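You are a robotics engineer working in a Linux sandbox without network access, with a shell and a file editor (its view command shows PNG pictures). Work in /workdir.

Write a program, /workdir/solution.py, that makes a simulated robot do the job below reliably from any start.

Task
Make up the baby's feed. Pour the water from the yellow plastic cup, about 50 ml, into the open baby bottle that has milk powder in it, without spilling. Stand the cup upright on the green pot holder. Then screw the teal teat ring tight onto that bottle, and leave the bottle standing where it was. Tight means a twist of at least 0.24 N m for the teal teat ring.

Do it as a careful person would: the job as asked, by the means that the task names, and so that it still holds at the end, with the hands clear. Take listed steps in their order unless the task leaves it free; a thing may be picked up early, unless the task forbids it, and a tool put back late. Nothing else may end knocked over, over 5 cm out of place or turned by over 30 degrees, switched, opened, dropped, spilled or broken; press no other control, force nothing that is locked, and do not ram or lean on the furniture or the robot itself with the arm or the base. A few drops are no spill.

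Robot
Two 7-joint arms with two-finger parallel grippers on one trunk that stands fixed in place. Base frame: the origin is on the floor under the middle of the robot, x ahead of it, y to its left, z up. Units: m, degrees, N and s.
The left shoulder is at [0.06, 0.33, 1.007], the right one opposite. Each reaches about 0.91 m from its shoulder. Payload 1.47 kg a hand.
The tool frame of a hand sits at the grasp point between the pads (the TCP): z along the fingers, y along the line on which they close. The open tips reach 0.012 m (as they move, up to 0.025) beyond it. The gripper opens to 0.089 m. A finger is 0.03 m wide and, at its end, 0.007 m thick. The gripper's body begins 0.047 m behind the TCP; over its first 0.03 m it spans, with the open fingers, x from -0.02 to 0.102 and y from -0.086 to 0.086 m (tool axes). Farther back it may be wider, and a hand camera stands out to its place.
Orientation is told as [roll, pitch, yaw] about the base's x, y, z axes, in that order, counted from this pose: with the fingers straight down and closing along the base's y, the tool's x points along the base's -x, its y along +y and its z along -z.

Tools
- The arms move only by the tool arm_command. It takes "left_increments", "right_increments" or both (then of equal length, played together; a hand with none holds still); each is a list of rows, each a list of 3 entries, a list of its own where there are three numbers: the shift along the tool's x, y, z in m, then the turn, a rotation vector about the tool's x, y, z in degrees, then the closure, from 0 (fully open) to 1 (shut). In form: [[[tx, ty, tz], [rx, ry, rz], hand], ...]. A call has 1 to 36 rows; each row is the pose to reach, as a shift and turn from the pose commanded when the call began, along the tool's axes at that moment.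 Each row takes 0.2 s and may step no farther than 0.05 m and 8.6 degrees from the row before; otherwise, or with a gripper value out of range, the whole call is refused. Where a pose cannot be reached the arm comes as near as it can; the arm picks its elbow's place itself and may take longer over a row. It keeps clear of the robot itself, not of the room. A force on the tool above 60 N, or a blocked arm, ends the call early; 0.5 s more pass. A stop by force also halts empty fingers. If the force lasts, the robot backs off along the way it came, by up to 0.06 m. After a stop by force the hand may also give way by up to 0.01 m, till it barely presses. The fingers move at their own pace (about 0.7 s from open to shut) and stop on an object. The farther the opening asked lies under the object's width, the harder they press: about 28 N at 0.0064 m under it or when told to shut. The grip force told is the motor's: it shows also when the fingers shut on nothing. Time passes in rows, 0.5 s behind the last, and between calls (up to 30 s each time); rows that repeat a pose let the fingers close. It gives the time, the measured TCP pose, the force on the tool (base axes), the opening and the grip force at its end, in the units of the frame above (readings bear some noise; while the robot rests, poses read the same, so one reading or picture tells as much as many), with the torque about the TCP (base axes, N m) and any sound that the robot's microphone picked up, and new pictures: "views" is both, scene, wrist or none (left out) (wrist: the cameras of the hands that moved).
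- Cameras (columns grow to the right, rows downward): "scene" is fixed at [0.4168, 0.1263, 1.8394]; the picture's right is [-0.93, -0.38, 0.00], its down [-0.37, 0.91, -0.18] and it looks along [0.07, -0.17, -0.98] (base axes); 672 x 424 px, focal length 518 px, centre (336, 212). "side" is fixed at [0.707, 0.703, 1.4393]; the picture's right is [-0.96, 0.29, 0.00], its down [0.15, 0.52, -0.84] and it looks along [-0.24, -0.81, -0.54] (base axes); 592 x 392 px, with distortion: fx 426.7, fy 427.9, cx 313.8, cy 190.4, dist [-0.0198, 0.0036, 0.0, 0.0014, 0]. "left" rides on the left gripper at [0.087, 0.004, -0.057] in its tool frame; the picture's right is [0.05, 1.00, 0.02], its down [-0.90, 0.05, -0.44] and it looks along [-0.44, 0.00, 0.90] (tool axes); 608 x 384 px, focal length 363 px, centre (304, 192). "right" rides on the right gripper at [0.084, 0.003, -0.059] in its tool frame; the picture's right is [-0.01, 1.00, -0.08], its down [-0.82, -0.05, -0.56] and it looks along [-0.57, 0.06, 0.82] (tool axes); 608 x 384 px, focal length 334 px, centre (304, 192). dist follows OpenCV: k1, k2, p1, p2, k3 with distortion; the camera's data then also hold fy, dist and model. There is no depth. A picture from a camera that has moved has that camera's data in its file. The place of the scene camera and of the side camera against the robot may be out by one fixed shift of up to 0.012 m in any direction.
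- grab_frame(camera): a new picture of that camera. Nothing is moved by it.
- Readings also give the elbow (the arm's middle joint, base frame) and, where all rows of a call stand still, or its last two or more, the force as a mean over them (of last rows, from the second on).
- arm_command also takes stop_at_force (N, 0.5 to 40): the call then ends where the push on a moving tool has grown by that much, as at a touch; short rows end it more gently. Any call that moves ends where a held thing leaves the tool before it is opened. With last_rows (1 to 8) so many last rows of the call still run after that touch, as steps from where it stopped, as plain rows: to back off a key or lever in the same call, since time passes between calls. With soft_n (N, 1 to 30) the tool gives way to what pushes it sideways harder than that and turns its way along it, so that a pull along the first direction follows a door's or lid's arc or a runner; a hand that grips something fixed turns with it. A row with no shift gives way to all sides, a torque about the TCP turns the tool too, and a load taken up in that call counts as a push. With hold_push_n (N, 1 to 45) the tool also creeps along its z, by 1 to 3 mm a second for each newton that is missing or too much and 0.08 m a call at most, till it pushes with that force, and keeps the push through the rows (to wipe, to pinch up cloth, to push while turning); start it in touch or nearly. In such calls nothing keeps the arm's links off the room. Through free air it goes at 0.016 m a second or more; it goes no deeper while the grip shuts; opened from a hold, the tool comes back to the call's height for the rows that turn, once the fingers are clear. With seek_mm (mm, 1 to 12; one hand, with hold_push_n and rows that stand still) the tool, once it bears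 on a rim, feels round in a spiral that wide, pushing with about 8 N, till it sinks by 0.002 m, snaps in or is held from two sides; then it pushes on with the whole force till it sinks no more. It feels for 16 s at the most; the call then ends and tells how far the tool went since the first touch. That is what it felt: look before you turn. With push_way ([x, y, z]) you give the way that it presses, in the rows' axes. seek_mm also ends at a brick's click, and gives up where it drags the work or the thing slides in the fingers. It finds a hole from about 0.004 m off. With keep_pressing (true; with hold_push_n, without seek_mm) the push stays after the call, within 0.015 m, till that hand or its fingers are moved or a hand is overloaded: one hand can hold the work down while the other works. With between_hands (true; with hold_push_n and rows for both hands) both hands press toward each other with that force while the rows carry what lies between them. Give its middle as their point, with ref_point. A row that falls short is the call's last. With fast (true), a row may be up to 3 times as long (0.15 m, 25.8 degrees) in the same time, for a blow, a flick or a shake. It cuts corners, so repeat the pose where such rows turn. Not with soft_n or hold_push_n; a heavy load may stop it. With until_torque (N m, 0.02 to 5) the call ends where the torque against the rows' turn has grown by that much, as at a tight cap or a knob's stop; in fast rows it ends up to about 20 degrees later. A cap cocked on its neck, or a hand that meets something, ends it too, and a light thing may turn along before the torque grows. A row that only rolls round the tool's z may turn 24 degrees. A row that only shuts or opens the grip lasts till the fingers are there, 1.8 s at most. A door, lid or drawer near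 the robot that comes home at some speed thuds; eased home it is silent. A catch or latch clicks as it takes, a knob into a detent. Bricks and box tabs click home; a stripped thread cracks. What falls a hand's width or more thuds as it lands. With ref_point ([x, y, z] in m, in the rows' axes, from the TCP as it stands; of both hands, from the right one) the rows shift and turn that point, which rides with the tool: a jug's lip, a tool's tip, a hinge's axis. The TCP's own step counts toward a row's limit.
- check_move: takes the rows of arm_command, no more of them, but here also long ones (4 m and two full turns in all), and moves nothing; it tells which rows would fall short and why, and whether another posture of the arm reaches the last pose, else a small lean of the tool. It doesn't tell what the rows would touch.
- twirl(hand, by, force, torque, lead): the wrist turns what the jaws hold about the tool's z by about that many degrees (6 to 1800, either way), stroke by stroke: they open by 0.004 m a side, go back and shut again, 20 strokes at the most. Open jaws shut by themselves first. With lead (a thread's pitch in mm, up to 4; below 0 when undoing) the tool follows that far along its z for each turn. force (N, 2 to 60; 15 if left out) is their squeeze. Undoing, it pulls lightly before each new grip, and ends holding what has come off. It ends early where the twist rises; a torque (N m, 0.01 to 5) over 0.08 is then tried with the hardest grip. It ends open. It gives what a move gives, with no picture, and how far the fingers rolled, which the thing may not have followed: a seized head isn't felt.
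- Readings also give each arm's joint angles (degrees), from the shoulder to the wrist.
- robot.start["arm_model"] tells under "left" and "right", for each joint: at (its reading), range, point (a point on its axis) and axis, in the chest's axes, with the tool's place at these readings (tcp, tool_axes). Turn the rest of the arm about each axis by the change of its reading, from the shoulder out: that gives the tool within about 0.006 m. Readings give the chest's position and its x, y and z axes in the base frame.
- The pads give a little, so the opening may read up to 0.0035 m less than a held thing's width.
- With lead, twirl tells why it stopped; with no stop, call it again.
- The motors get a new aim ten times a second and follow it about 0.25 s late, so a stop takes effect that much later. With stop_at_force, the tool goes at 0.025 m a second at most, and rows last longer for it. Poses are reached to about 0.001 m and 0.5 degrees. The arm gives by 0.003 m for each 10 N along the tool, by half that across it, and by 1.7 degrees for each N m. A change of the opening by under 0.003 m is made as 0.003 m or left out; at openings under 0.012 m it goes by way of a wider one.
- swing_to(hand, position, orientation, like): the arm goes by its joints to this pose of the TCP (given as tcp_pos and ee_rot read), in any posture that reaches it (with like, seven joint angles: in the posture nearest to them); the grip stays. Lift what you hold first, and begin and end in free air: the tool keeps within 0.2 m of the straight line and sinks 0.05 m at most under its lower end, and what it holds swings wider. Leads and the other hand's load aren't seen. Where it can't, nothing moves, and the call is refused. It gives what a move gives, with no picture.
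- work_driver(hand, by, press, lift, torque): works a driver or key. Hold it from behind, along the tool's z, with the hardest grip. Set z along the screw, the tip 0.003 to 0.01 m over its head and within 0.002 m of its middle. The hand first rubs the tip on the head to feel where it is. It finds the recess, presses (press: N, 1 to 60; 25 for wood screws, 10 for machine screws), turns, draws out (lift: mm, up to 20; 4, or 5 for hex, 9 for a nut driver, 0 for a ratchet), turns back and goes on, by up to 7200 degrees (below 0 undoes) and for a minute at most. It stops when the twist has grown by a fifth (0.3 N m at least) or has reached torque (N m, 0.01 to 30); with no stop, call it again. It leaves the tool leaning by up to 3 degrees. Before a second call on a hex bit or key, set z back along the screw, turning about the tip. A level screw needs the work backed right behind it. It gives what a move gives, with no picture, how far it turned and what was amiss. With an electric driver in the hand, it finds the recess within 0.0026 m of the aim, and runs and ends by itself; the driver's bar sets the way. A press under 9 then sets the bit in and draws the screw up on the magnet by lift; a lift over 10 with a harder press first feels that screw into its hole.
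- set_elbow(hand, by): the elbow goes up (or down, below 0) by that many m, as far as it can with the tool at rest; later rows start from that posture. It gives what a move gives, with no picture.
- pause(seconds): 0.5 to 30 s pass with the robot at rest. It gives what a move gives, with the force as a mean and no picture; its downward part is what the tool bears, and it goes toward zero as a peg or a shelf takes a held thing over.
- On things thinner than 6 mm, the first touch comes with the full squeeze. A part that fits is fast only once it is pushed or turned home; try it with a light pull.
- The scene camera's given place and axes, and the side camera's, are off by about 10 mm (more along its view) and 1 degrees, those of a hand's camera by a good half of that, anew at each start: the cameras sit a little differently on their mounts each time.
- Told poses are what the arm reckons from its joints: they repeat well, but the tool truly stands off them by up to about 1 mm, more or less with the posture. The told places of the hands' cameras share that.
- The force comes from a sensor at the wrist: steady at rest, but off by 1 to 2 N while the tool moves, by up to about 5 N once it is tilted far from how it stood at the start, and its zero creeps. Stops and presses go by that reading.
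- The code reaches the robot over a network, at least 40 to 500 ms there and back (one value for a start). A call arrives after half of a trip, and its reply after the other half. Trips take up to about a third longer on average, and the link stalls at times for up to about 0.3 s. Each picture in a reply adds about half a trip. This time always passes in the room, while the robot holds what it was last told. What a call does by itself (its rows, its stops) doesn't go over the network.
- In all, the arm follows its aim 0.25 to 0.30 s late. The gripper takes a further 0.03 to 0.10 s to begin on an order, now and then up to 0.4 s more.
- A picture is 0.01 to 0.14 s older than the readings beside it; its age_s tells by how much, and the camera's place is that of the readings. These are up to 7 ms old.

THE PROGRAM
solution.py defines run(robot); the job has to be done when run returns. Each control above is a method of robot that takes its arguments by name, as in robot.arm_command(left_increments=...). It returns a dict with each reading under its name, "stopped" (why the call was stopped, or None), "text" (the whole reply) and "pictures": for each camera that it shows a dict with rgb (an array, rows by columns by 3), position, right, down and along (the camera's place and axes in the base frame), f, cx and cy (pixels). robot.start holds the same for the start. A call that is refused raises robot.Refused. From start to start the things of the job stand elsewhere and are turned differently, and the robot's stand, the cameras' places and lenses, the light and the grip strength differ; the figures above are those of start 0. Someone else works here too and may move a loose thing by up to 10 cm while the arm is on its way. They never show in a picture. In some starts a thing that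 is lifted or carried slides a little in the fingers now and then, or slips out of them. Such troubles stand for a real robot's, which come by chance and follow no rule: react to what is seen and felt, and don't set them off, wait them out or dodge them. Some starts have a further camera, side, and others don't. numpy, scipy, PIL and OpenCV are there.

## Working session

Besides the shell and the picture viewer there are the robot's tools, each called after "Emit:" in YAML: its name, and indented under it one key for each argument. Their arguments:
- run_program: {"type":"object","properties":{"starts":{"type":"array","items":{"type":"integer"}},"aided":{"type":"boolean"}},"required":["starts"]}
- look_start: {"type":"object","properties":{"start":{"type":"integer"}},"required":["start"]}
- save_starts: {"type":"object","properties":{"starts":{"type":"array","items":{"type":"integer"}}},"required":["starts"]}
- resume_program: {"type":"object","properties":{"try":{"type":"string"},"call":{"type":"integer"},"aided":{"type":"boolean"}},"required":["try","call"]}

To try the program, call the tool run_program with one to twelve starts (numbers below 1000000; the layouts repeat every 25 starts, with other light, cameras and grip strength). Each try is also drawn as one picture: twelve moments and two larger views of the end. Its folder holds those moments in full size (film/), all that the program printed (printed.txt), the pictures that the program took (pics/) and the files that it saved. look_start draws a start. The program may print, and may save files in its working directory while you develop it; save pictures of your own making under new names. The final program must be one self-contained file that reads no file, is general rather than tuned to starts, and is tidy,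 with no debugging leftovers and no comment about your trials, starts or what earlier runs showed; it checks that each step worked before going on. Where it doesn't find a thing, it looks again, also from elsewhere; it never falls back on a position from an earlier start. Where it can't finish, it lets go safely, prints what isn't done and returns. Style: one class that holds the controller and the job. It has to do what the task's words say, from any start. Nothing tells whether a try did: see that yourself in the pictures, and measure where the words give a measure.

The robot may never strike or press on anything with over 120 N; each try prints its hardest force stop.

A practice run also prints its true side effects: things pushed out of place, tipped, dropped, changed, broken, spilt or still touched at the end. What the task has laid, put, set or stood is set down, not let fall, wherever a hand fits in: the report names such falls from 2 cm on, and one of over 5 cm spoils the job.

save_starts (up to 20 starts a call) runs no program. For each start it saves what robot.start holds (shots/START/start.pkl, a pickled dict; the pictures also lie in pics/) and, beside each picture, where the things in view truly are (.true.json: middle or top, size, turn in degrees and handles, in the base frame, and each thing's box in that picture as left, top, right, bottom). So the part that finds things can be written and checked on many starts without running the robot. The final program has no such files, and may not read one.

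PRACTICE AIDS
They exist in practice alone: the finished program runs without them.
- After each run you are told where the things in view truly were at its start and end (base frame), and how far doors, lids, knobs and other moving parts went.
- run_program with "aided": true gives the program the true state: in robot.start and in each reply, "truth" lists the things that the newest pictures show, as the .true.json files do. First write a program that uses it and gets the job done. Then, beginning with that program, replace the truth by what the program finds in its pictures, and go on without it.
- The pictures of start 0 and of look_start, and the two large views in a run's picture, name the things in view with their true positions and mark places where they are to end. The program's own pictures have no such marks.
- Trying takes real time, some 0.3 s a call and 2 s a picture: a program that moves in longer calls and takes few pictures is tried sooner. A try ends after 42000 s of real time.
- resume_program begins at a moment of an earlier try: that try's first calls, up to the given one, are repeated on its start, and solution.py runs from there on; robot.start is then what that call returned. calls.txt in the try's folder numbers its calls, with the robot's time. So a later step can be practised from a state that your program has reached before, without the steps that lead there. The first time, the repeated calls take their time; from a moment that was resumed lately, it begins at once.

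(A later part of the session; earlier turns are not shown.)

```bash
cd /workdir && cat dev/src/c_vision.py
```

```text
    # ---------------------------------------------------------------- pictures

    def look(self, camera, overview=False):
        return self.view_of(camera, self.robot.grab_frame(camera=camera)["pictures"][camera], overview)

    def view_of(self, camera, picture, overview):
        """A picture without its colour cast, with the camera's data and a mask of what the robot leaves in sight.

        Overviews teach the cast and allow for the joints' errors. Close views share those errors with their hand.
        """
        rgb, f, cx, cy = picture["rgb"], picture["f"], picture["cx"], picture["cy"]
        if picture.get("dist") is not None:
            lens = np.array([[f, 0, cx], [0, picture.get("fy", f), cy], [0, 0, 1.0]])
            rgb = cv2.undistort(rgb, lens, np.array(picture["dist"]), None, np.array([[f, 0, cx], [0, f, cy], lens[2]]))
        rgb = rgb.astype(np.float32)
        view = {"camera": camera, "origin": np.array(picture["position"]), "f": f, "centre": np.array([cx, cy]) - 0.5,
                "axes": np.stack([picture["right"], picture["down"], picture["along"]], 1),
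                "light": np.log(rgb.mean(2) + 15).astype(np.float16)}
        view["levers"] = np.kron(np.eye(4, 2), view["axes"].T)  # the camera's shift and turn for each of its errors
        if overview and camera in HANDS:
            _, _, (points,), (axes,) = self.forward(camera, self.posture(camera))
            view["levers"][6:] = np.hstack([np.cross(axes, view["origin"] - points), axes])[:6]
        view["clear"] = self.not_robot(view)
        smooth = cv2.GaussianBlur(rgb, (0, 0), 0.8) + 4
        if overview:
            tints = np.log(smooth[view["clear"] > 0][::7])
            tints -= tints.mean(1, keepdims=True)
            cast = np.zeros(3)
            for radius in (0.3, 0.15, 0.1):
                cast = np.median(np.vstack([tints[np.linalg.norm(tints - cast, axis=1) < radius], cast]), 0)
            self.casts[camera].append(cast)
        smooth /= np.exp(np.median(self.casts[camera], 0))
        view["white"] = np.log(smooth.min(2) + 15).astype(np.float16)
        view["hsv"] = cv2.cvtColor(smooth, cv2.COLOR_RGB2HSV).astype(np.float16)
        return view

    def not_robot(self, view):
        clear, camera = np.ones(view["light"].shape, np.uint8), view["camera"]
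        if camera in HANDS and self.holder("cup") != camera:
            pose, half = self.measured(camera), self.width(camera) / 2
            tip = 0.033 - 0.38 * half
            finger = np.array(list(itertools.product((-0.019, 0.019), (half - 0.002, half + 0.018), (-0.03, tip))))
            for side in (1, -1):
                clear *= 1 - self.covered(view, finger * [1, side, 1] @ axes_of(pose).T + pose[:3])
        if camera not in HANDS:
            for hand in HANDS:
                centres, radii = self.body(hand, self.posture(hand), self.width(hand))
                sizes = view["f"] * radii / np.linalg.norm(centres[0] - view["origin"], axis=1)
                for (column, row), size in zip(self.project(view, centres[0]), sizes):
                    cv2.circle(clear, (int(column), int(row)), int(size) + 3, 0, -1)
        return clear

    def camera_pose(self, view):
        shift, turn = np.split(self.mount[view["camera"]] @ view["levers"], 2)
        return view["origin"] + shift, Rotation.from_rotvec(turn).as_matrix() @ view["axes"]

    def project(self, view, points):
        origin, axes = self.camera_pose(view)
        seen = (np.asarray(points) - origin) @ axes
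        return seen[..., :2] / np.maximum(seen[..., 2:], 1e-3) * view["f"] + view["centre"]

    def covered(self, view, points):
        """Mask of the convex body that these points span."""
        hull = cv2.convexHull(np.clip(self.project(view, points), -5000, 5000).round().astype(np.int32))
        return cv2.fillConvexPoly(np.zeros(view["light"].shape, np.uint8), hull, 1)

    def sample(self, view, image, points):
        """What an image of that view shows at a two-dimensional array of points; zero outside it."""
        pixels = self.project(view, points).astype(np.float32)
        return cv2.remap(image.astype(np.float32), pixels[..., 0], pixels[..., 1], cv2.INTER_LINEAR)

    def flatten(self, view, image, grid):
        """As sample, for a level grid."""
        origin, axes = self.camera_pose(view)
        plane = axes.T @ np.c_[grid[0, 1] - grid[0, 0], grid[1, 0] - grid[0, 0], grid[0, 0] - origin]
        plane[:2] = view["f"] * plane[:2] + np.outer(view["centre"], plane[2])
        return cv2.warpPerspective(np.float32(image), plane, grid.shape[1::-1],
                                   flags=cv2.INTER_LINEAR | cv2.WARP_INVERSE_MAP)

    @staticmethod
    def grid(cell, level, x_range=MAP_X, y_range=MAP_Y):
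        return np.stack(np.broadcast_arrays(np.arange(*x_range, cell)[:, None], np.arange(*y_range, cell), level), -1)

    @staticmethod
    def coloured(view, name, strictness=1.0):
        least, most, pale, deep, brightness = COLOUR[name]
        return cv2.inRange(np.float32(view["hsv"]), (least, pale * strictness, brightness), (most, deep, 999)) > 0

    def texture(self, view, grid, cell, usable):
        """The fine pattern of a view laid on a level grid, and where it is valid."""
        valid = self.flatten(view, cv2.erode(view["clear"] & usable, np.ones((7, 7))), grid) > 0.99
        light, weight = self.flatten(view, view["light"], grid) * valid, np.float32(valid)
        fine, broad = (cv2.GaussianBlur(light, (0, 0), sigma) / (cv2.GaussianBlur(weight, (0, 0), sigma) + 1e-6)
                       for sigma in (0.0012 / cell, 0.006 / cell))
        return np.tanh((fine - broad) / 0.05) * weight, valid

    # ---------------------------------------------------------------- the counter

    @staticmethod
    def peak(scores):
        """Offset of a clear correlation peak from the middle, in cells, or None."""
        row, column = np.unravel_index(scores.argmax(), scores.shape)
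        if scores[row, column] < 0.55 or min(row, column) == 0 or max(row, column) == len(scores) - 1:
            return None
        near = scores[row - 1:row + 2, column - 1:column + 2]
        slope = np.array([near[2, 1] - near[0, 1], near[1, 2] - near[1, 0]]) / 2
        mixed = (near[2, 2] + near[0, 0] - near[0, 2] - near[2, 0]) / 4
        curve = 2 * near[1, 1] * np.eye(2) - [[near[2, 1] + near[0, 1], mixed], [mixed, near[1, 2] + near[1, 0]]]
        flat, sharp = np.linalg.eigvalsh(curve)
        if flat <= 0.3 * sharp:
            return None
        return np.array([row, column]) - len(scores) // 2 + np.linalg.solve(curve, slope)

    def matches(self, views, cell, half, reach):
        """For each patch of the counter's pattern that two views show: their numbers, and their rays to it."""
        grid, edge, stride = self.grid(cell, self.top), half + reach, int(0.045 / cell)
        patterns, whole = [], []
        for view in views:
            pattern, valid = self.texture(view, grid, cell, view["hsv"][..., 1] < 0.22)
            patterns.append(np.uint8(128 + 127 * pattern))
            whole.append(cv2.blur(np.float32(valid), (2 * half + 1,) * 2)[edge:-edge:stride, edge:-edge:stride] > 0.97)
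        origins, axes = map(np.array, zip(*map(self.camera_pose, views)))
        for a, b in itertools.combinations(range(len(views)), 2):
            for row, column in np.argwhere(whole[a] & whole[b]) * stride + edge:
                patch = patterns[a][row - half:row + half + 1, column - half:column + half + 1]
                area = patterns[b][row - edge:row + edge + 1, column - edge:column + edge + 1]
                offset = self.peak(cv2.matchTemplate(area, patch, cv2.TM_CCOEFF_NORMED))
                if offset is not None:
                    in_a, in_b = grid[row, column], grid[row, column] + np.r_[offset * cell, 0]
                    yield (a, b), ((in_a - origins[a]) @ axes[a], (in_b - origins[b]) @ axes[b])

    def calibrate(self, views):
        """Find the counter's height and how each camera truly sits, so that all views agree on the pattern."""
        def adopt(values):
            self.top, self.mount = values[0], dict(zip(CAMERAS, np.split(values[1:], len(CAMERAS))))

        def disagreement(values, pairs, rays, spread):
            adopt(values)
            origins, axes = (np.array(part)[pairs] for part in zip(*map(self.camera_pose, views)))
            ways = np.einsum("...ij,...j", axes, rays)
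            spots = origins[..., :2] + ways[..., :2] * (self.top - origins[..., 2:]) / ways[..., 2:]
            return np.r_[(spots[:, 0] - spots[:, 1]).ravel(), spread * values[1:] / (MOUNT_ERRORS * len(CAMERAS))]

        for cell, half, reach, spread in ((0.003, 12, 16, 0.003), (0.0015, 16, 5, 0.0005)):
            matches = list(self.matches(views, cell, half, reach))
            if len(matches) < 10 * len(views):
                raise RuntimeError("the views of the counter do not match")
            pairs, rays = map(np.array, zip(*matches))
            adopt(least_squares(disagreement, np.hstack([self.top, *self.mount.values()]), args=(pairs, rays, spread),
                                loss="cauchy", f_scale=spread, max_nfev=25).x)

    def surface_masks(self, views, grid, cell, counter):
        """For each view, the cells of a level grid at which it shows the same pattern as the other views."""
        def blur(image, sigma=0.007):
            return cv2.GaussianBlur(image, (0, 0), sigma / cell)

        patterns, bright = np.zeros((len(views),) + grid.shape[:2], np.float16), 0
        valid, agreement = np.zeros(patterns.shape, bool), np.ones_like(patterns)
        for index, view in enumerate(views):
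            pattern, valid[index] = self.texture(view, grid, cell, view["hsv"][..., 1] < (0.22 if counter else 2))
            patterns[index] = pattern / np.sqrt(blur(pattern ** 2, 0.004) + 1e-3)
            bright += valid[index] & (self.flatten(view, view["light"], grid) > np.median(view["light"]) + 0.5)
        if counter:
            valid &= cv2.dilate(opened(bright > 0.7 * valid.sum(0), 4), disc(3)) == 0
            patterns *= valid

        def weighted(index):
            return patterns[index] * np.clip(np.float32(agreement[index]), 0.1, 1) ** 2

        for _ in range(2):
            total = sum(map(weighted, range(len(views))))
            for index, pattern in enumerate(map(np.float32, patterns)):
                rest = (total - weighted(index)) * valid[index]
                strength = np.sqrt(blur(pattern ** 2) * blur(rest ** 2) + 1e-4)
                agreement[index] = blur(pattern * rest) / strength * valid[index]
        masks = []
        for agreed in agreement > 0.6:
            _, labels, stats, _ = cv2.connectedComponentsWithStats(opened(agreed, 3))
            large = stats[:, cv2.CC_STAT_AREA] * cell ** 2 > (0.08 if counter else 0.06) ** 2
            masks.append((large[labels] & (labels > 0)).astype(np.uint8))
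        return masks

    def map_obstacles(self, views, middle):
        """Space is free where some view looks through it on the counter or on a flat thing; the rest is in the way."""
        heights, cells = np.arange(0, MAP_HEIGHT, 0.01) + 0.005, self.grid(CELL, self.top)[..., :2]
        free = np.zeros((len(heights),) + cells.shape[:2], np.uint8)
        for level in (MAT_HEIGHT, 0):
            grid = self.grid(CELL / 2, self.top + level)
            masks = self.surface_masks(views, grid, CELL / 2, level == 0)
            for view, mask in zip(views, masks):
                if level:
                    mask |= opened(self.flatten(view, self.coloured(view, "mat") * view["clear"], grid) > 0.5, 4)
                origin = self.camera_pose(view)[0]
                for index in np.flatnonzero(heights > level):
                    stretch = (origin[2] - self.top - level) / (origin[2] - self.top - heights[index])
                    at = ((origin[:2] + (cells - origin[:2]) * stretch - cells[0, 0]) * 2 / CELL).astype(np.float32)
                    free[index] |= cv2.remap(mask, at[..., 1], at[..., 0], cv2.INTER_NEAREST)
        labels, _ = ndimage.label(np.any(masks, 0)[::2, ::2] & (distance(cells, middle) < 0.55))
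        bare = cells[labels == 1 + np.argmax(np.bincount(labels.ravel())[1:])]
        normals = along(np.arange(-70, 70, 0.5))[:, :2]
        depths = normals @ bare.T
        edges = np.percentile(depths, 0.3, axis=1)
        front = np.argmax((depths < edges[:, None] + 0.02).sum(1))
        self.from_edge = cells @ normals[front] - edges[front]

        self.find_jar(views, free[np.searchsorted(heights, 0.165)])
        for name in OUTLINE.keys() & self.place.keys():
            foot, radius, height, axis = self.cylinder_of(name)
            for rise in np.linspace(0, height, 4):
                free[:, distance(cells, foot + rise * axis) < radius + 0.022] = 1
        self.distances = np.ones((len(heights) + 12,) + cells.shape[:2], np.float32)
        support = (self.from_edge > 0.03).astype(np.uint8)
        for index in range(len(heights)):
            support = opened(support & (free[index] == 0) & (self.from_edge > 0), 1)
            aside = cv2.distanceTransform(1 - support, cv2.DIST_L2, cv2.DIST_MASK_PRECISE) * CELL
            for layer, gaps in enumerate(self.distances):
                np.minimum(gaps, np.hypot(aside, 0.01 * max(0, layer - index - 1)), out=gaps)
            support = cv2.dilate(support, disc(1))

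    # ---------------------------------------------------------------- finding things

    def votes(self, views, images, grid):
        """Mean of one image per view over the views that show each point of a grid."""
        clear = [self.flatten(view, view["clear"], grid) for view in views]
        total = sum(self.flatten(view, image, grid) * weight for view, image, weight in zip(views, images, clear))
        return total / (sum(clear) + 0.05 * len(views))

    @staticmethod
    def summits(scores, grid, gap, least):
        """The points of a grid with the highest scores, no two within a gap of so many cells."""
        while scores.max() > least:
            row, column = np.unravel_index(scores.argmax(), scores.shape)
            yield grid[row, column].copy()
            cv2.circle(scores, (int(column), int(row)), gap, 0, -1)

    def marks(self, views, name, level, count):
        """The places at which the views best agree on a patch of the thing's colour and size."""
        heights, inner, outer = MARK[name]
        core, gap = disc(round(inner / CELL)), round(outer / CELL)
        surround = disc(gap + 3) - np.pad(disc(gap), 3)
        masks = [self.coloured(view, name) for view in views]
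        layers = [self.votes(views, masks, self.grid(CELL, level + height)) for height in heights]
        scores = np.min([cv2.filter2D(votes, -1, core / core.sum()) - cv2.filter2D(votes, -1, surround / surround.sum())
                         for votes in layers], 0)
        return itertools.islice(self.summits(scores, self.grid(CELL, level), gap, 0.22), count)

    def lip_marks(self, views, count):
        """The places over which the views best agree on a thin, pale circle like the open bottle's lip."""
        cell = CELL / 3
        grid = self.grid(cell, self.top + LIP_HEIGHT)
        ridges = []
        for view in views:
            white = np.float32(view["white"])
            ridges.append(np.float16(np.tanh((white - cv2.medianBlur(np.uint8(40 * white), 11) / 40) / 0.3)))
        radius = round((LIP_INSIDE + LIP_OUTSIDE) / 2 / cell)
        inside, lip, outside = (cv2.circle(np.zeros((2 * radius + 7,) * 2), (radius + 3,) * 2, radius + more, 1)
                                for more in (-3, 0, 3))
        scores = cv2.filter2D(self.votes(views, ridges, grid), -1,
                              lip / lip.sum() - (inside / inside.sum() + outside / outside.sum()) / 2)
        return [top - LIP_HEIGHT * UP for top in itertools.islice(self.summits(scores, grid, 2 * radius, 0.05), count)]

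    @staticmethod
    def circles(outline, foot=0.0, axis=UP, count=72):
        """Points on a body of revolution that stands on a foot, along an axis."""
        first = np.cross(axis, np.eye(3)[np.argmin(np.abs(axis))])
        first /= np.linalg.norm(first)
        spokes = along(np.arange(count) * 360 / count) @ [first, np.cross(axis, first), axis]
        return np.vstack([radius * spokes + height * axis for radius, height in outline]) + foot

    def edge_pixels(self, view, name, foot, axis, slack):
        """Pixels on the outer edge of the thing's colour near where it is expected, except where it is cut off."""
        (low_radius, low), *_, (high_radius, high) = PAINTED[name]
        widened = ((low_radius + slack, low - slack), (high_radius + slack, high + slack))
        region = self.covered(view, self.circles(widened, foot, axis)) * view["clear"]
        if name == "ring":
            region *= 1 - self.covered(view, self.circles(TEAT, foot, axis))
        chroma = np.float32(view["hsv"][..., 1]) * view["hsv"][..., 2] * region * self.coloured(view, name, 0.72)
        patch = opened(chroma > np.maximum(0.45 * cv2.dilate(chroma, disc(3)), 0.08 * chroma.max()), 2)
        if patch.sum() < max(60, 0.1 * region.sum()):
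            return np.zeros((0, 2))
        pixels = np.vstack(cv2.findContours(patch, cv2.RETR_EXTERNAL, cv2.CHAIN_APPROX_NONE)[0])[:, 0]
        columns, rows = pixels.T
        down, right = np.gradient(cv2.GaussianBlur(patch.astype(np.float32), (0, 0), 1.5))
        spokes = pixels - self.project(view, foot + high * axis / 2)
        outer = right[rows, columns] * spokes[:, 0] + down[rows, columns] * spokes[:, 1] < -0.1 * np.hypot(*spokes.T)
        pixels = pixels[outer & (cv2.erode(region, disc(3), borderValue=0)[rows, columns] > 0)]
        return pixels[::max(3, len(pixels) // 80)]

    def fit_outline(self, views, name, stance, priors):
        """Values for which the foot and axis stance(values) give the thing's outline in the views, or None.

        Also gives how many edge pixels bear them out.
        """
        def outside(values):
            points = self.circles(PAINTED[name], *stance(values))
            return np.hstack([(pixels @ ways - (self.project(view, points) @ ways).max(0)).max(1) / tolerance
                              for view, pixels, tolerance in zip(views, edges, tolerances) if len(pixels)])

        def misfit(values, scale):
            gaps = outside(values) / scale
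            return np.r_[gaps / np.sqrt(1 + gaps ** 2 / 4), values / priors]

        def narrowing(values, scales):
            for scale in scales:
                fit = least_squares(misfit, values, args=(scale,), x_scale=priors, max_nfev=25, ftol=1e-5)
                values = fit.x
            return fit

        ways, values = along(np.arange(0, 360, 3.0))[:, :2].T, np.zeros(len(priors))
        tolerances = [0.5 + 0.0004 * view["f"] / np.linalg.norm(stance(values)[0] - view["origin"]) for view in views]
        for slack, schedules in ((0.015, ((1,), (8, 3, 1))), (0.006, ((1,),))):
            edges = [self.edge_pixels(view, name, *stance(values), slack) for view in views]
            if sum(map(len, edges)) < 15:
                return None, 0
            values = min((narrowing(values, scales) for scales in schedules), key=lambda fit: fit.cost).x
        on_outline = np.abs(outside(values)) < 2
        return (values, on_outline.sum()) if on_outline.mean() > LEAST_FIT[name] else (None, 0)

    def fit_resting(self, views, name, near, axis=UP):
        """The foot of a painted thing that rests at the level and along the axis given, or None."""
        shift, _ = self.fit_outline(views, name, lambda values: (near + values, axis), np.array([0.05, 0.05, 0.0005]))
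        return None if shift is None else near + np.r_[shift[:2], 0]

    def fit_loose(self, views, name, guesses):
        """Foot (or None) and axis of a painted thing, from guesses at its middle and axis when it rests on the flat.

        That it leans on something is believed only if this fits far better.
        """
        def stance(values):
            axis = Rotation.from_rotvec(values[3:]).apply(guess)
            return middle + values[:3] - PAINTED[name][-1][1] / 2 * axis, axis

        fits = [(0, None, UP)]
        for (middle, guess), (weight, rise, lean) in itertools.product(guesses, ((2, 0.001, 0.02), (1, 0.01, 0.3))):
            values, support = self.fit_outline(views, name, stance, np.array([0.05, 0.05, rise, lean, lean, 0.3]))
            if support:
                foot, axis = stance(values)
                fits.append((support * weight, foot, UP if axis[2] > LEAST_UPRIGHT[name] else axis))
        return max(fits, key=lambda fit: fit[0])[1:]

    def lying_guesses(self, views, name):
        """Middles and axes with which the painted part of a thing on its side would match the views."""
        part, tilt, height, outline = LYING[name]
        axes = along(np.arange(0, 360, 15)) * np.sin(np.radians(tilt)) + UP * np.cos(np.radians(tilt))
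        shapes = np.array([self.circles(outline, 0, axis, 12) for axis in axes])
        masks = [self.coloured(view, part) for view in views]
        if part == "ring":
            masks = [(view["white"] > np.median(view["white"]) + 0.3) & ~mask for view, mask in zip(views, masks)]
        for near in self.marks(views, part, self.top + height - np.mean(MARK[part][0]), 3):
            middle = np.r_[near[:2], self.top + height]
            votes = sum(self.sample(view, mask, middle + shapes).sum(1) for view, mask in zip(views, masks))
            yield middle, axes[votes.argmax()]
            if part == "cup":
                yield middle, axes[votes.argmax()] * [-1, -1, 1]

    def find_loose(self, views, name):
        """The foot of the cup or the ring, which may stand, also on something flat, or lie on its side; or None."""
        middle = self.top + PAINTED[name][-1][1] / 2
        guesses = [(np.r_[near[:2], middle + base], UP)
                   for near in self.marks(views, name, self.top + 0.008, 3) for base in (0, MAT_HEIGHT)]
        foot, axis = self.fit_loose(views, name, guesses + list(self.lying_guesses(views, name)))
        if axis is not UP:
            self.lying[name] = axis
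        elif foot is not None and foot[2] < self.top + 0.008:
            return self.fit_resting(views, name, np.r_[foot[:2], self.top])
        return foot

    def lip_scores(self, views, feet):
        """How well the views show the white lip of a bottle that stands on each of these feet."""
        total, count = 0, 0.05 * len(views)
        for view in views:
            rings = [feet[:, None] + self.circles([(radius, LIP_HEIGHT)], count=24)
                     for radius in (LIP_INSIDE - 0.002, (LIP_INSIDE + LIP_OUTSIDE) / 2, LIP_OUTSIDE + 0.002)]
            inside, lip, outside = (self.sample(view, view["white"], ring) for ring in rings)
            clear = self.sample(view, cv2.erode(view["clear"], disc(5), borderValue=0), rings[1])
            total += (clear * (np.tanh((lip - inside) / 0.3) + np.tanh((lip - outside) / 0.3)) / 2).mean(1)
            count += clear.mean(1)
        return total / np.maximum(count, 0.8)

    def fit_bottle(self, views, near, reach=0.02):
        """The open bottle's place within reach of a guess, and its score."""
        for cell, reach in ((0.001, reach), (0.0002, 0.002)):
            feet = (near + self.grid(cell, 0, (-reach, reach), (-reach, reach))).reshape(-1, 3)
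            scores = self.lip_scores(views, feet)
            near = feet[scores > scores.max() - 0.002].mean(0) if cell < 0.001 else feet[scores.argmax()]
        return near, scores.max()

    def likeliest_bottle(self, views, guesses, reach):
        """The open bottle's place near one of the guesses, or None. Few views have to show it the more clearly."""
        fits = [self.fit_bottle(views, near, reach) for near in guesses]
        return max(fits + [(None, 0.28 + 0.18 / np.sqrt(len(views)))], key=lambda fit: fit[1])[0]

    def fit_mat(self, views):
        """The middle of the square pot holder's top, or None."""
        grid = self.grid(CELL / 2, self.top + MAT_HEIGHT)
        green = opened(self.votes(views, [self.coloured(view, "mat") for view in views], grid) > 0.35, 5)
        outlines = cv2.findContours(green, cv2.RETR_EXTERNAL, cv2.CHAIN_APPROX_SIMPLE)[0]
        if not outlines:
            return None
        (column, row), sides, _ = cv2.minAreaRect(max(outlines, key=cv2.contourArea))
        square = min(sides) * CELL / 2 > 0.12 and max(sides) < 1.15 * min(sides)
        return grid[0, 0] + np.array([row, column, 0]) * CELL / 2 if square else None

    def find_jar(self, views, free_above):
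        """Note the powder jar, whose clear top the views look through: a cream patch on nothing tall or known."""
        for place in self.marks(views, "jar", self.top, 3):
            low = free_above[distance(self.grid(CELL, 0), place) < OUTLINE["jar"][0][0]].mean() > 0.5
            if low and all(distance(place, other) > 0.06 for other in self.place.values()):
                self.place["jar"] = place
                return

    def ring_height(self):
        """Where the foot of a ring on the bottle is, over the bottle's foot."""
        return RING_HOME if self.tight else max(RING_HOME, RING_SEATED - THREAD_LEAD * self.ring_turn / 360)

    def fit_capped(self, views, near, axis=UP):
        """The place, near a guess, of a bottle with the ring on its neck, or None."""
        foot = near + self.ring_height() * axis
        shift, _ = self.fit_outline(views, "ring", lambda values: (foot + values, axis), np.array([0.05, 0.05, 0.002]))
        return None if shift is None else near + np.r_[shift[:2], 0]

    def find_capped(self, views):
        fits = (self.fit_capped(views, np.r_[near[:2], self.top])
                for near in self.marks(views, "ring", self.top + self.ring_height(), 3))
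        return next((place for place in fits if place is not None), None)

    def find_fallen_bottle(self, views):
        foot, axis = self.fit_loose(views, "ring", self.lying_guesses(views, "bottle"))
        if abs(axis[2]) > 0.4:
            return None
        self.lying["bottle"], self.bottle_shifted = along(angles_of(axis)[1]), True
        return foot - RING_HOME * self.lying["bottle"]

    def refit(self, views, name, near):
        """Where the views show a thing close to a place, resting as it did, or None."""
        if name == "mat":
            return self.fit_mat(views)
        if name != "bottle":
            return self.fit_resting(views, name, near, self.lying.get(name, UP))
        if self.capped:
            return self.fit_capped(views, near, self.lying.get(name, UP))
        return self.likeliest_bottle(views, [near], 0.02)

    def find(self, views, name):
        """Where the views show a thing, or None. Notes its axis if it has fallen over."""
        if name == "mat":
            return self.fit_mat(views)
        if name == "bottle" and self.capped:
            place = self.find_capped(views)
            return self.find_fallen_bottle(views) if place is None and self.tight else place
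        if name == "bottle":
            return self.likeliest_bottle(views, self.lip_marks(views, 5), 0.006)
        if name == "ring" and self.capped:
            return self.place["bottle"] + self.ring_height() * UP
        return self.find_loose(views, name)
```

```bash
cd /workdir && cat dev/src/d_motion.py; cat dev/ed.py; cat dev/recorder.py
```

```text
    # ---------------------------------------------------------------- motion

    def follow(self, hand, poses, **options):
        """Run poses as rows. True if a stop that the options ask for ended them; any other stop is an error."""
        for first in range(0, len(poses), MOST_ROWS):
            chunk, start = np.array(poses[first:first + MOST_ROWS]), self.aim[hand]
            shifts = (chunk[:, :3] - start[:3]) @ axes_of(start)
            turns = Rotation.from_matrix(axes_of(start).T @ axes_of(chunk)).as_rotvec(degrees=True)
            closure = 1 - self.opening[hand] / OPEN
            rows = [[shift, turn, closure] for shift, turn in zip(shifts.tolist(), turns.tolist())]
            self.readings = self.robot.arm_command(**{hand + "_increments": rows}, **options)
            stopped = self.readings["stopped"]
            short = np.linalg.norm(self.measured(hand)[:3] - chunk[-1, :3]) > 0.01
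            self.aim[hand] = self.measured(hand, chunk[-1]) if stopped or short else chunk[-1]
            self.check_load(hand)
            if stopped and options:
                return True
            if stopped or short:
                raise RuntimeError(f"the {hand} arm did not get there: {stopped or 'it fell short'}")
        return False

    def move(self, hand, waypoints, speed=0.2, spin=35, **options):
        """Go straight from waypoint to waypoint, easing in and out."""
        start, poses = self.aim[hand].copy(), []
        start[3] = waypoints[0][3] + wrap(start[3] - waypoints[0][3])
        for end in waypoints:
            change = end - start
            seconds = 1.5 * max(np.linalg.norm(change[:3]) / speed, np.abs(change[3:]).sum() / spin)
            count = int(np.ceil(seconds / ROW_SECONDS))
            poses += [start + change * share ** 2 * (3 - 2 * share) for share in np.linspace(0, 1, count + 1)[1:]]
            start = end
        return self.follow(hand, poses, **options)

    def grip(self, hand, opening):
        self.opening[hand] = opening
        self.follow(hand, [self.aim[hand]])

    def squeeze(self, hand, name):
        self.grip(hand, GRIP_WIDTH[name] - SQUEEZE)
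        if not self.gripping(hand, name):
            self.readings = self.robot.pause(seconds=0.7)
        if not self.gripping(hand, name):
            raise RuntimeError(f"the {hand} fingers closed to {self.width(hand):.3f} m, which is not the {name}")

    def gripping(self, hand, name):
        return GRIP_RANGE[name][0] < self.width(hand) < GRIP_RANGE[name][1]

    def check_load(self, hand):
        """A load that has slid to a narrower part is still held; it is lost only if the fingers meet nothing."""
        if hand in self.held and not self.gripping(hand, self.held[hand].name):
            self.readings = self.robot.pause(seconds=0.7)
            if self.width(hand) < self.opening[hand] + 0.001:
                self.astride[hand] = self.held.pop(hand).name
                raise RuntimeError(f"the {self.astride[hand]} slipped out of the {hand} hand")

    def touch_down(self, hand, level, early=0.006, beyond=0.025):
        """Lower the TCP till it bears on something at about that level. An early touch has to repeat itself."""
        last = np.inf
        for _ in range(4):
            lowest = shifted(self.aim[hand], (level - beyond - self.aim[hand][2]) * UP)
            count = int((self.aim[hand][2] - lowest[2]) / 0.002) + 1
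            if not self.follow(hand, np.linspace(self.aim[hand], lowest, count + 1)[1:], stop_at_force=TOUCH_FORCE):
                raise RuntimeError(f"the {hand} hand felt nothing under its load")
            if self.aim[hand][2] < level + early or last - self.aim[hand][2] < 0.0015:
                return
            last = self.aim[hand][2]

    def swing(self, hand, posture, stride=80):
        """Go to a posture by the joints, in stages short enough to keep the arm on that very way."""
        start = self.posture(hand)
        count = int(np.ceil(np.degrees(np.abs(posture - start).max()) / stride - 0.01))
        for stage in np.linspace(start, posture, count + 1)[1:]:
            (tcp,), (tool,), _, _ = self.forward(hand, stage)
            angles = Rotation.from_matrix(tool @ FINGERS_DOWN).as_euler("xyz", degrees=True)
            self.readings = self.robot.swing_to(hand=hand, position=tcp.tolist(), orientation=angles.tolist(),
                                                like=np.degrees(stage).tolist())
            self.aim[hand] = self.measured(hand) if self.readings["stopped"] else pose_of(tcp, tool)
            if self.readings["stopped"]:
                raise RuntimeError(f"the {hand} arm was stopped: {self.readings['stopped']}")

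    def routes(self, hand, goal):
        """Clear ways for an empty hand to a posture, straight or through raised postures, best first."""
        ends = np.array([self.posture(hand), goal])
        bearings = INWARD[hand] * np.radians(self.polar(hand, self.forward(hand, ends)[2][:, 4])[0])
        leaving, arriving = ([np.r_[bearing, lean, 0, PARKED[3], wrist] for lean in (PARKED[1], 0)
                              for wrist in (*ends[:, 4:], PARKED[4:])] + [end + lift for lift in LIFTS]
                             for end, bearing in zip(ends, bearings))
        vias = [()] + [(via,) for via in leaving + arriving] + list(itertools.product(leaving, arriving))
        costs = []
        for via in vias:
            stops = np.array([ends[0], *via, goal])
            postures = np.linspace(stops[:-1], stops[1:], 25).reshape(-1, 7)
            gaps = self.clearance(hand, postures, OPEN)
            rising = self.forward(hand, postures)[1][:, 2, 2].max()
            cost = np.abs(np.diff(stops, axis=0)).max(1).sum() + 0.3 * len(via) + 20 * max(0, rising)
            clear = gaps.min() >= min(0.03, gaps[0] - 0.003, gaps[-1] - 0.003)
            costs.append(cost + 100 * max(0, 0.07 - gaps.min()) if clear else np.inf)
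        return self.ranked(np.array(costs), via=vias)

    def travel(self, hand, goal):
        for stride in (80, 50, 35):
            routes = self.routes(hand, goal)
            if not routes:
                self.move(hand, [shifted(self.aim[hand], 0.04 * UP)])
                continue
            try:
                for posture in [*routes[0].via, goal]:
                    self.swing(hand, posture, stride)
            except self.robot.Refused:
                continue
            if np.degrees(np.abs(self.posture(hand) - goal).max()) < 25:
                return
        raise RuntimeError(f"the {hand} arm found no clear way")

import re,glob
def sub(old,new,count=1):
    hits=[f for f in glob.glob('/workdir/dev/src/*.py') if old in open(f).read()]
    assert len(hits)==1,(len(hits),old); t=open(hits[0]).read(); assert count==0 or t.count(old)==count,(t.count(old),old)
    open(hits[0],'w').write(t.replace(old,new))
def method(name,new):
    "replace method name by the text new"
    for f in glob.glob('/workdir/dev/src/*.py'):
        t=open(f).read(); m=re.search(r'^(    @staticmethod\n)?    def %s\(.*?(?=^    (?:def |@|# --)|^\S|\Z)'%name,t,re.S|re.M)
        if m: open(f,'w').write(t[:m.start()]+(new.strip('\n')+'\n\n' if new else '')+t[m.end():]); return
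    raise KeyError(name)


import pickle, traceback, time, functools
np.set_printoptions(precision=1, suppress=True, linewidth=250)
NAMES={'cup':'plastic cup','bottle':'baby bottle','ring':'teal teat ring','jar':'milk powder jar','mat':'pot holder'}
class Spy:
    def __init__(s,robot): s.robot=robot; s.start=robot.start; s.Refused=robot.Refused; s.T={}; s.shots=[]; s.last=robot.start; s.out=open('log.txt','w'); s.raw=open('raw.txt','w')
    def log(s,*a): print('%.0f'%s.last['time_s'],*a,file=s.out,flush=True); print('#',*a,file=s.raw)
    def __getattr__(s,n):
        def call(**k):
            try: r=getattr(s.robot,n)(**k)
            except s.Refused as e: s.log('REFUSED',n,e,k.get('hand'),np.array(k.get('like',[])),s.last.get(str(k.get('hand'))+'_joint angles')); raise
            s.n=getattr(s,'count',0)+1; s.count=s.n
            for t in r.get('truth') or []: s.T[t['name']]=t
            if n=='grab_frame':
                p=dict(r['pictures'][k['camera']]); p.update(cam=k['camera'],truth=r.get('truth'),read={a:b for a,b in s.last.items() if a not in('pictures','truth','text','arm_model')},tag=[x.name for x in traceback.extract_stack() if x.name not in('call','look','w','run','work','<listcomp>','<module>')][-3:]); s.shots.append(p)
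            else:
                s.last=r; h=k.get('hand') or next((a.split('_')[0] for a in k if a.endswith('increments')),s.h); s.h=h
                print(s.n,r['time_s'],n[:5],h[0],*[r[h+x] for x in('_tcp_pos','_ee_rot','_force','_ft_torque','_grip_width','_grasp_force')],np.array(r[h+'_joint angles']).astype(int),r['stopped'] or '',file=s.raw,flush=True)
                extra={a:b for a,b in r.items() if not a.startswith(('left','right','chest','text','truth','pictures','time_s','stopped'))}
                if extra: s.log('EXTRA',extra)
                if n=='swing_to' and np.abs(np.array(k['like'])-r[h+'_joint angles']).max()>15: s.log('SWING OFF',h,np.array(k['like']),r[h+'_joint angles'])
            return r
        return call
    count=0; h='left'
def run(robot):
    global ATTEMPTS; ATTEMPTS=4
    spy=Spy(robot); f=FeedMaker(spy); f.quality=0; t0=time.time()
    def err(n,p): return None if p is None or NAMES[n] not in spy.T else (p[:2]-spy.T[NAMES[n]]['centre'][:2])*1e3
    def hook(name,after=None,before=None):
        g=getattr(f,name)
        def w(*a,**k):
            if before: spy.log(name,'call',spy.count,'pic',len(spy.shots),*before(*a))
            r=g(*a,**k)
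            if after and not (name=='find' and r is not None): spy.log(' ',name,*after(r,*a))
            return r
        setattr(f,name,w)
    def mapped(r,*a):
        if f.surveys==1:
            pickle.dump((f.top,f.mount),open('cal.pkl','wb')); pickle.dump((f.place,f.distances.astype(np.float16),f.from_edge),open('map.pkl','wb')); pickle.dump((spy.T,{k:v for k,v in robot.start.items() if k!='pictures'}),open('truth.pkl','wb'))
        return ['top %.4f'%f.top,spy.T and spy.T['milk powder jar']['foot_top_z'][0],*[x for n,p in f.place.items() for x in(n,(p[:2]*1e3).astype(int),err(n,p))]]
    def loaded(r,h,*a):
        L=f.held[h]; P=f.measured(h); t=spy.T.get(NAMES[L.name]); ax=axes_of(P)@upright(L.dip)
        return [L.name,L.foot*1e3,'dip%.1f q%.1f w%.1f'%(L.dip,f.quality,f.width(h)*1e3)]+([] if not t else ['err',(foot_of(P,L)+ax*t['size'][2]/2-t['centre'])*1e3,'tilt %.1f/%s'%(np.degrees(np.arccos(ax[2])),t['tilt'])])
    hook('map_obstacles',mapped); hook('update_load',loaded)
    hook('refit',lambda r,v,n,near:[n,'pic',len(spy.shots)-1,None if r is None else (r-near)[:2]*1e3,'err',err(n,r),'q%.2f'%f.quality])
    hook('grasp',lambda r,w:['w%.1f'%(f.width(w.hand)*1e3)],lambda w:[w.load.name,w.hand,'%.1f'%w.cost,w.path[-1,3:],np.degrees(w.posture).astype(int)])
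    hook('shift',None,lambda n,p,*a:[n,p*1e3]); hook('empty_cup',None,lambda h,o:[np.array(o)*[1,1,100]]); hook('seat',None,lambda *a:[])
    hook('touch_down',lambda r,h,z,*a:['%.1f'%((f.aim[h][2]-z)*1e3)]); hook('screw',lambda r,*a:[f.readings[spy.h+'_ft_torque'],'%.0f'%f.ring_turn],lambda *a:[])
    hook('water_share',lambda r,h:['%.2f'%r]); hook('clear_hands',None,lambda:[]); hook('find',lambda r,v,n:[n,None] if r is None else [n])
    if 'experiment' in globals(): experiment(f,spy)
    try: f.run()
    except StopAsyncIteration: print('experiment over')
    finally:
        spy.log('end real %.0f'%(time.time()-t0)); pickle.dump(spy.shots,open('shots.pkl','wb'))
```

```bash
cd /workdir && sed -n 1,250p dev/src/e_job.py
```

```text
    # ---------------------------------------------------------------- looking

    def sweep(self, hand, middle, offset):
        """Pictures of the counter round the work from one hand, taken high over it."""
        views, inward = [], INWARD[hand]
        toward = min(inward * self.polar(hand, middle)[0], 48) + offset
        for bearing, reach, height, turn, dip in SURVEY:
            bearing += toward
            x, y, _ = self.shoulder(hand) + reach * along(inward * bearing)
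            pose = np.array([x, y, height, inward * (bearing + turn), 0, dip])
            try:
                self.swing(hand, self.inverse(hand, np.radians([bearing, 0, 0, 90, 0, 60, -turn]), pose, 30)[0][0], 180)
            except self.robot.Refused:
                continue
            views.append(self.look(hand, overview=True))
        self.swing(hand, PARKED, 180)
        return views

    def survey(self):
        """With both hands empty, find the things and the obstacles; each time from somewhat other places."""
        for hand in HANDS:
            self.swing(hand, PARKED, 180)
        views = [self.look("scene", overview=True)]
        seen = [self.fit_mat(views), *self.marks(views, "ring", self.top, 1)]
        seen = [place for place in seen if place is not None] or [np.array([np.mean(MAP_X), 0, 0])]
        offset = self.random.uniform(-12, 4) if self.surveys else 0
        self.surveys += 1
        for hand in HANDS:
            views += self.sweep(hand, np.mean(seen, 0), offset)
        self.calibrate(views)
        self.capped = self.tight or self.poured and self.find_capped(views) is not None
        self.ring_turn *= self.capped
        needed, self.place, self.lying = ["mat", "cup", "bottle"] + ([] if self.tight else ["ring"]), {}, {}
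        for name in needed:
            place = self.find(views, name)
            if place is not None:
                self.place[name] = place
        self.map_obstacles(views, np.mean(seen, 0))
        if needed - self.place.keys():
            raise RuntimeError("not found: " + ", ".join(sorted(needed - self.place.keys())))
        if not self.bottle_shifted:
            self.home = self.place["bottle"]

    def check(self, views, name, tolerance=0.012):
        """Take over where fresh views show a thing, unless it has gone from its place."""
        place = self.refit(views, name, self.place[name])
        if place is None or distance(place, self.place[name]) > tolerance:
            raise RuntimeError(f"the {name} is not where it was expected")
        self.place[name] = place

    def ways_to_watch(self, hand, target):
        """Postures from which this hand's camera sees a point past the other arm."""
        other = OTHER[hand]
        bearing = self.polar(hand, target)[0]
        options = np.array(list(itertools.product(range(-60, 61, 20), (40, 55, 70), (0.3, 0.4, 0.5, 0.65))))
        eyes = np.array([target - far * axes_of([0, 0, 0, bearing + turn, 0, slope])[:, 2]
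                         for turn, slope, far in options])
        poses = np.c_[eyes, bearing + options[:, 0], np.zeros(len(eyes)), options[:, 1] - 22]
        poses[:, :3] -= axes_of(poses) @ CAMERA_ON_HAND
        seeds = [[INWARD[hand] * self.polar(hand, eye)[0], 0, 0, 100, 0, 30, 0] for eye in eyes]
        postures, costs = self.trace(hand, self.inverse(hand, np.radians(seeds), poses, 25)[0], poses[:, None], OPEN)
        costs[self.clearance(hand, postures, OPEN) < 0.06] = np.inf
        sight = np.linspace(target, eyes, 30)[2:]
        centres, radii = self.body(other, self.posture(other), self.width(other), self.held.get(other))
        gaps = (cdist(sight.reshape(-1, 3), centres[0]) - radii).min(1).reshape(sight.shape[:2]).min(0)
        costs += 100 * np.maximum(0, 0.04 - gaps) + 3 * options[:, 2]
        costs += 0.2 * (postures[:, [2, 4, 6]] ** 2).sum(1) + 3 * np.maximum(0, -postures[:, 5])
        return self.ranked(costs, posture=postures)

    def watch(self, hand, name):
        """Find a thing again with the free hand and the scene camera. True if it is still at its place."""
        before, views = self.place[name], [self.look("scene")]
        place = None
        for way in self.ways_to_watch(hand, before + (name == "bottle") * LIP_HEIGHT * UP)[:12:4]:
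            self.travel(hand, way.posture)
            views.append(self.look(hand, overview=True))
            place = self.refit(views, name, before)
            place = self.find(views, name) if place is None else place
            if place is not None:
                break
        self.travel(hand, PARKED)
        if place is None:
            raise RuntimeError(f"the {name} is out of sight")
        self.place[name] = place
        return distance(place, before) < 0.01

    def measure_cup(self, hand):
        """See how the cup sits in the fingers. Gives the view."""
        load, view = self.held[hand], self.look(hand)
        pivot = load.foot @ upright(load.dip)

        def stance(values):
            axis = upright(load.dip + values[3])
            return load.foot + pivot * (axis - upright(load.dip)) + values[:3], axis

        self.update_load(hand, view, stance, (0.01, 0.001, 0.01, 5))
        return view

    def water_share(self, hand):
        """See how the cup sits in the fingers. Gives the share of its inside that water turns from yellow to grey."""
        view, load, pose = self.measure_cup(hand), self.held[hand], self.measured(hand)
        radius, height = OUTLINE["cup"][1]
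        mouth = self.circles([(0.85 * radius, height)], foot_of(pose, load), axes_of(pose) @ upright(load.dip))
        inside = self.covered(view, mouth) > 0
        saturation = np.float32(view["hsv"][..., 1])
        return opened(inside & (saturation < 0.7 * np.percentile(saturation[inside], 70)), 6).sum() / inside.sum()

    def measure_ring(self, hand):
        """See how the ring sits in the fingers. Gives the view."""
        load, view = self.held[hand], self.look(hand)
        self.update_load(hand, view, lambda values: (load.foot + values[:3], upright(load.dip + values[3])),
                         (0.004, 0.001, 0.003, 3))
        if abs(load.dip - 90) < 3:
            load.dip = 90
        return view

    def update_load(self, hand, view, stance, priors):
        """Fit how the load sits; once it has clearly slid, without holding it to where it sat before."""
        def in_room(values):
            foot, axis = stance(values)
            return pose[:3] + axes_of(pose) @ foot, axes_of(pose) @ axis

        load, pose = self.held[hand], self.measured(hand)
        for freedom in (1, 3, 3):
            values, _ = self.fit_outline([view], load.name, in_room, np.multiply(priors, (freedom, 1, freedom, 1)))
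            if values is None:
                raise RuntimeError(f"the {load.name} is not seen in the {hand} hand")
            load.foot, load.dip = stance(values)[0], load.dip + values[3]
            if np.linalg.norm(values[:3]) < 0.002:
                break

    # ---------------------------------------------------------------- handling

    @staticmethod
    def first(ways, purpose):
        if not ways or ways[0] is None:
            raise RuntimeError("there is no clear way to " + purpose)
        return ways[0]

    def state(self, hand):
        """Pose, posture and load of a hand that carries something, as plans begin with them."""
        pose, bearing = self.aim[hand].copy(), self.polar(hand, self.aim[hand])[0]
        pose[3] = bearing + wrap(pose[3] - bearing)
        return pose, self.posture(hand), self.held[hand]

    def grasp(self, way):
        hand, name = way.hand, way.load.name
        self.travel(hand, way.entry)
        self.grip(hand, APPROACH_OPENING[name])
        if np.isinf(self.trace(hand, self.posture(hand), [way.path], self.opening[hand], ignore=[name])[1][0]):
            raise RuntimeError(f"the {hand} arm cannot go on to the {name} from this posture")
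        (hover, back, end), planned, views = way.path, self.place[name], []
        for waypoints in ([hover, (hover + back) / 2], [back]):
            self.move(hand, waypoints)
            views.append(self.look(hand))
            self.check(views[-1:], name)
        self.check(views, name)
        end = shifted(end, self.place[name] - planned)
        self.astride[hand] = name
        if self.move(hand, self.retreat(hand, end)[1::-1], 0.06, stop_at_force=8):
            raise RuntimeError(f"the {hand} hand touched something on its way to the {name}")
        self.squeeze(hand, name)

    def pick(self, way):
        self.grasp(way)
        del self.astride[way.hand]
        self.held[way.hand] = way.load
        self.bottle_shifted |= way.load.name == "bottle"
        self.capped &= way.load.name != "ring"
        self.lying.pop(way.load.name, None)

    def release(self, hand):
        """Open the fingers and draw them back. Gives a view of what they let go, taken on the way out."""
        self.grip(hand, APPROACH_OPENING[self.astride[hand]])
        _, back, hover = self.retreat(hand, self.aim[hand])
        self.move(hand, [back], 0.08)
        del self.astride[hand]
        view = self.look(hand)
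        self.move(hand, [hover])
        return view

    def carry(self, hand, path):
        self.move(hand, path, 0.15, 30)

    def bring_over(self, hand, foot):
        name = self.held[hand].name
        path = self.first(self.ways_to_stand(hand, *self.state(hand), foot), f"put the {name} down").path
        self.carry(hand, path)
        if name == "bottle":
            self.bottle_turn += path[-1, 3] - path[0, 3]

    def set_down(self, hand, foot):
        """Lower the load on a place under it, let go, and see that it stands there."""
        load = self.held[hand]
        if load.name == "cup":
            self.measure_cup(hand)
        end = standing_pose(load, foot, self.aim[hand][3])
        self.move(hand, [shifted(end, 0.025 * UP)], 0.1)
        self.touch_down(hand, end[2])
        self.astride[hand], self.place[load.name] = self.held.pop(hand).name, foot
        self.check([self.release(hand)], load.name, 0.025)

    def shift(self, name, foot):
        way = self.first([self.plan_shift(name, foot)], "move the " + name)
        self.pick(way)
        self.bring_over(way.hand, foot)
        self.set_down(way.hand, foot)
        self.travel(way.hand, PARKED)

    def clear_hands(self):
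        """Put down what is carried, let go of what is held, and park the arms."""
        for hand in sorted(HANDS, key=lambda hand: -self.aim[hand][2]):
            if hand in self.held:
                self.put_aside(hand)
            elif hand in self.astride:
                self.release(hand)
            elif self.aim[hand][2] < self.top + HOVER - 0.01:
                ahead = shifted(self.aim[hand], STAND_OFF * axes_of(self.aim[hand])[:, 2])
                self.move(hand, self.retreat(hand, ahead)[2:])
            self.travel(hand, PARKED)

    def put_aside(self, hand):
        load = self.held[hand]
        spots = [self.place["mat"]] if load.name == "cup" and self.poured else []
        for spot in itertools.chain(spots, itertools.islice(self.free_spots(load.name), 12)):
            if self.ways_to_stand(hand, *self.state(hand), spot):
                self.bring_over(hand, spot)
                return self.set_down(hand, spot)
        raise RuntimeError(f"there is no place to put the {load.name}")

    # ---------------------------------------------------------------- the job

    def make_handy(self, pouring, capping):
        """Bring the bottle to where the hands can work on it, unless they can where it is. True if they now can."""
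        def cost_at(spot):
            cup = self.place["mat" if pouring else "cup"]
            cost = self.cost_if(self.plan_capping, bottle=spot, cup=cup) if capping else 0
            return cost + (self.cost_if(self.plan_pouring, bottle=spot) if pouring and np.isfinite(cost) else 0)

        cost_now = cost_at(self.place["bottle"])
        spot = self.handier_spot("bottle", cost_at, cost_now)
        if spot is not None:
            self.shift("bottle", spot)
        return spot is not None or np.isfinite(cost_now)

    def bring_near(self, name):
        """Stand a thing upright on a free and handy spot. If the bottle is in the way, that is shifted first."""
        def cost_at(bottle):
            spot = self.first([spot for spot in self.free_spots(name) if distance(spot, bottle) > 0.12], "make room")
            return self.cost_if(lambda: self.plan_shift(name, spot), bottle=bottle)
```

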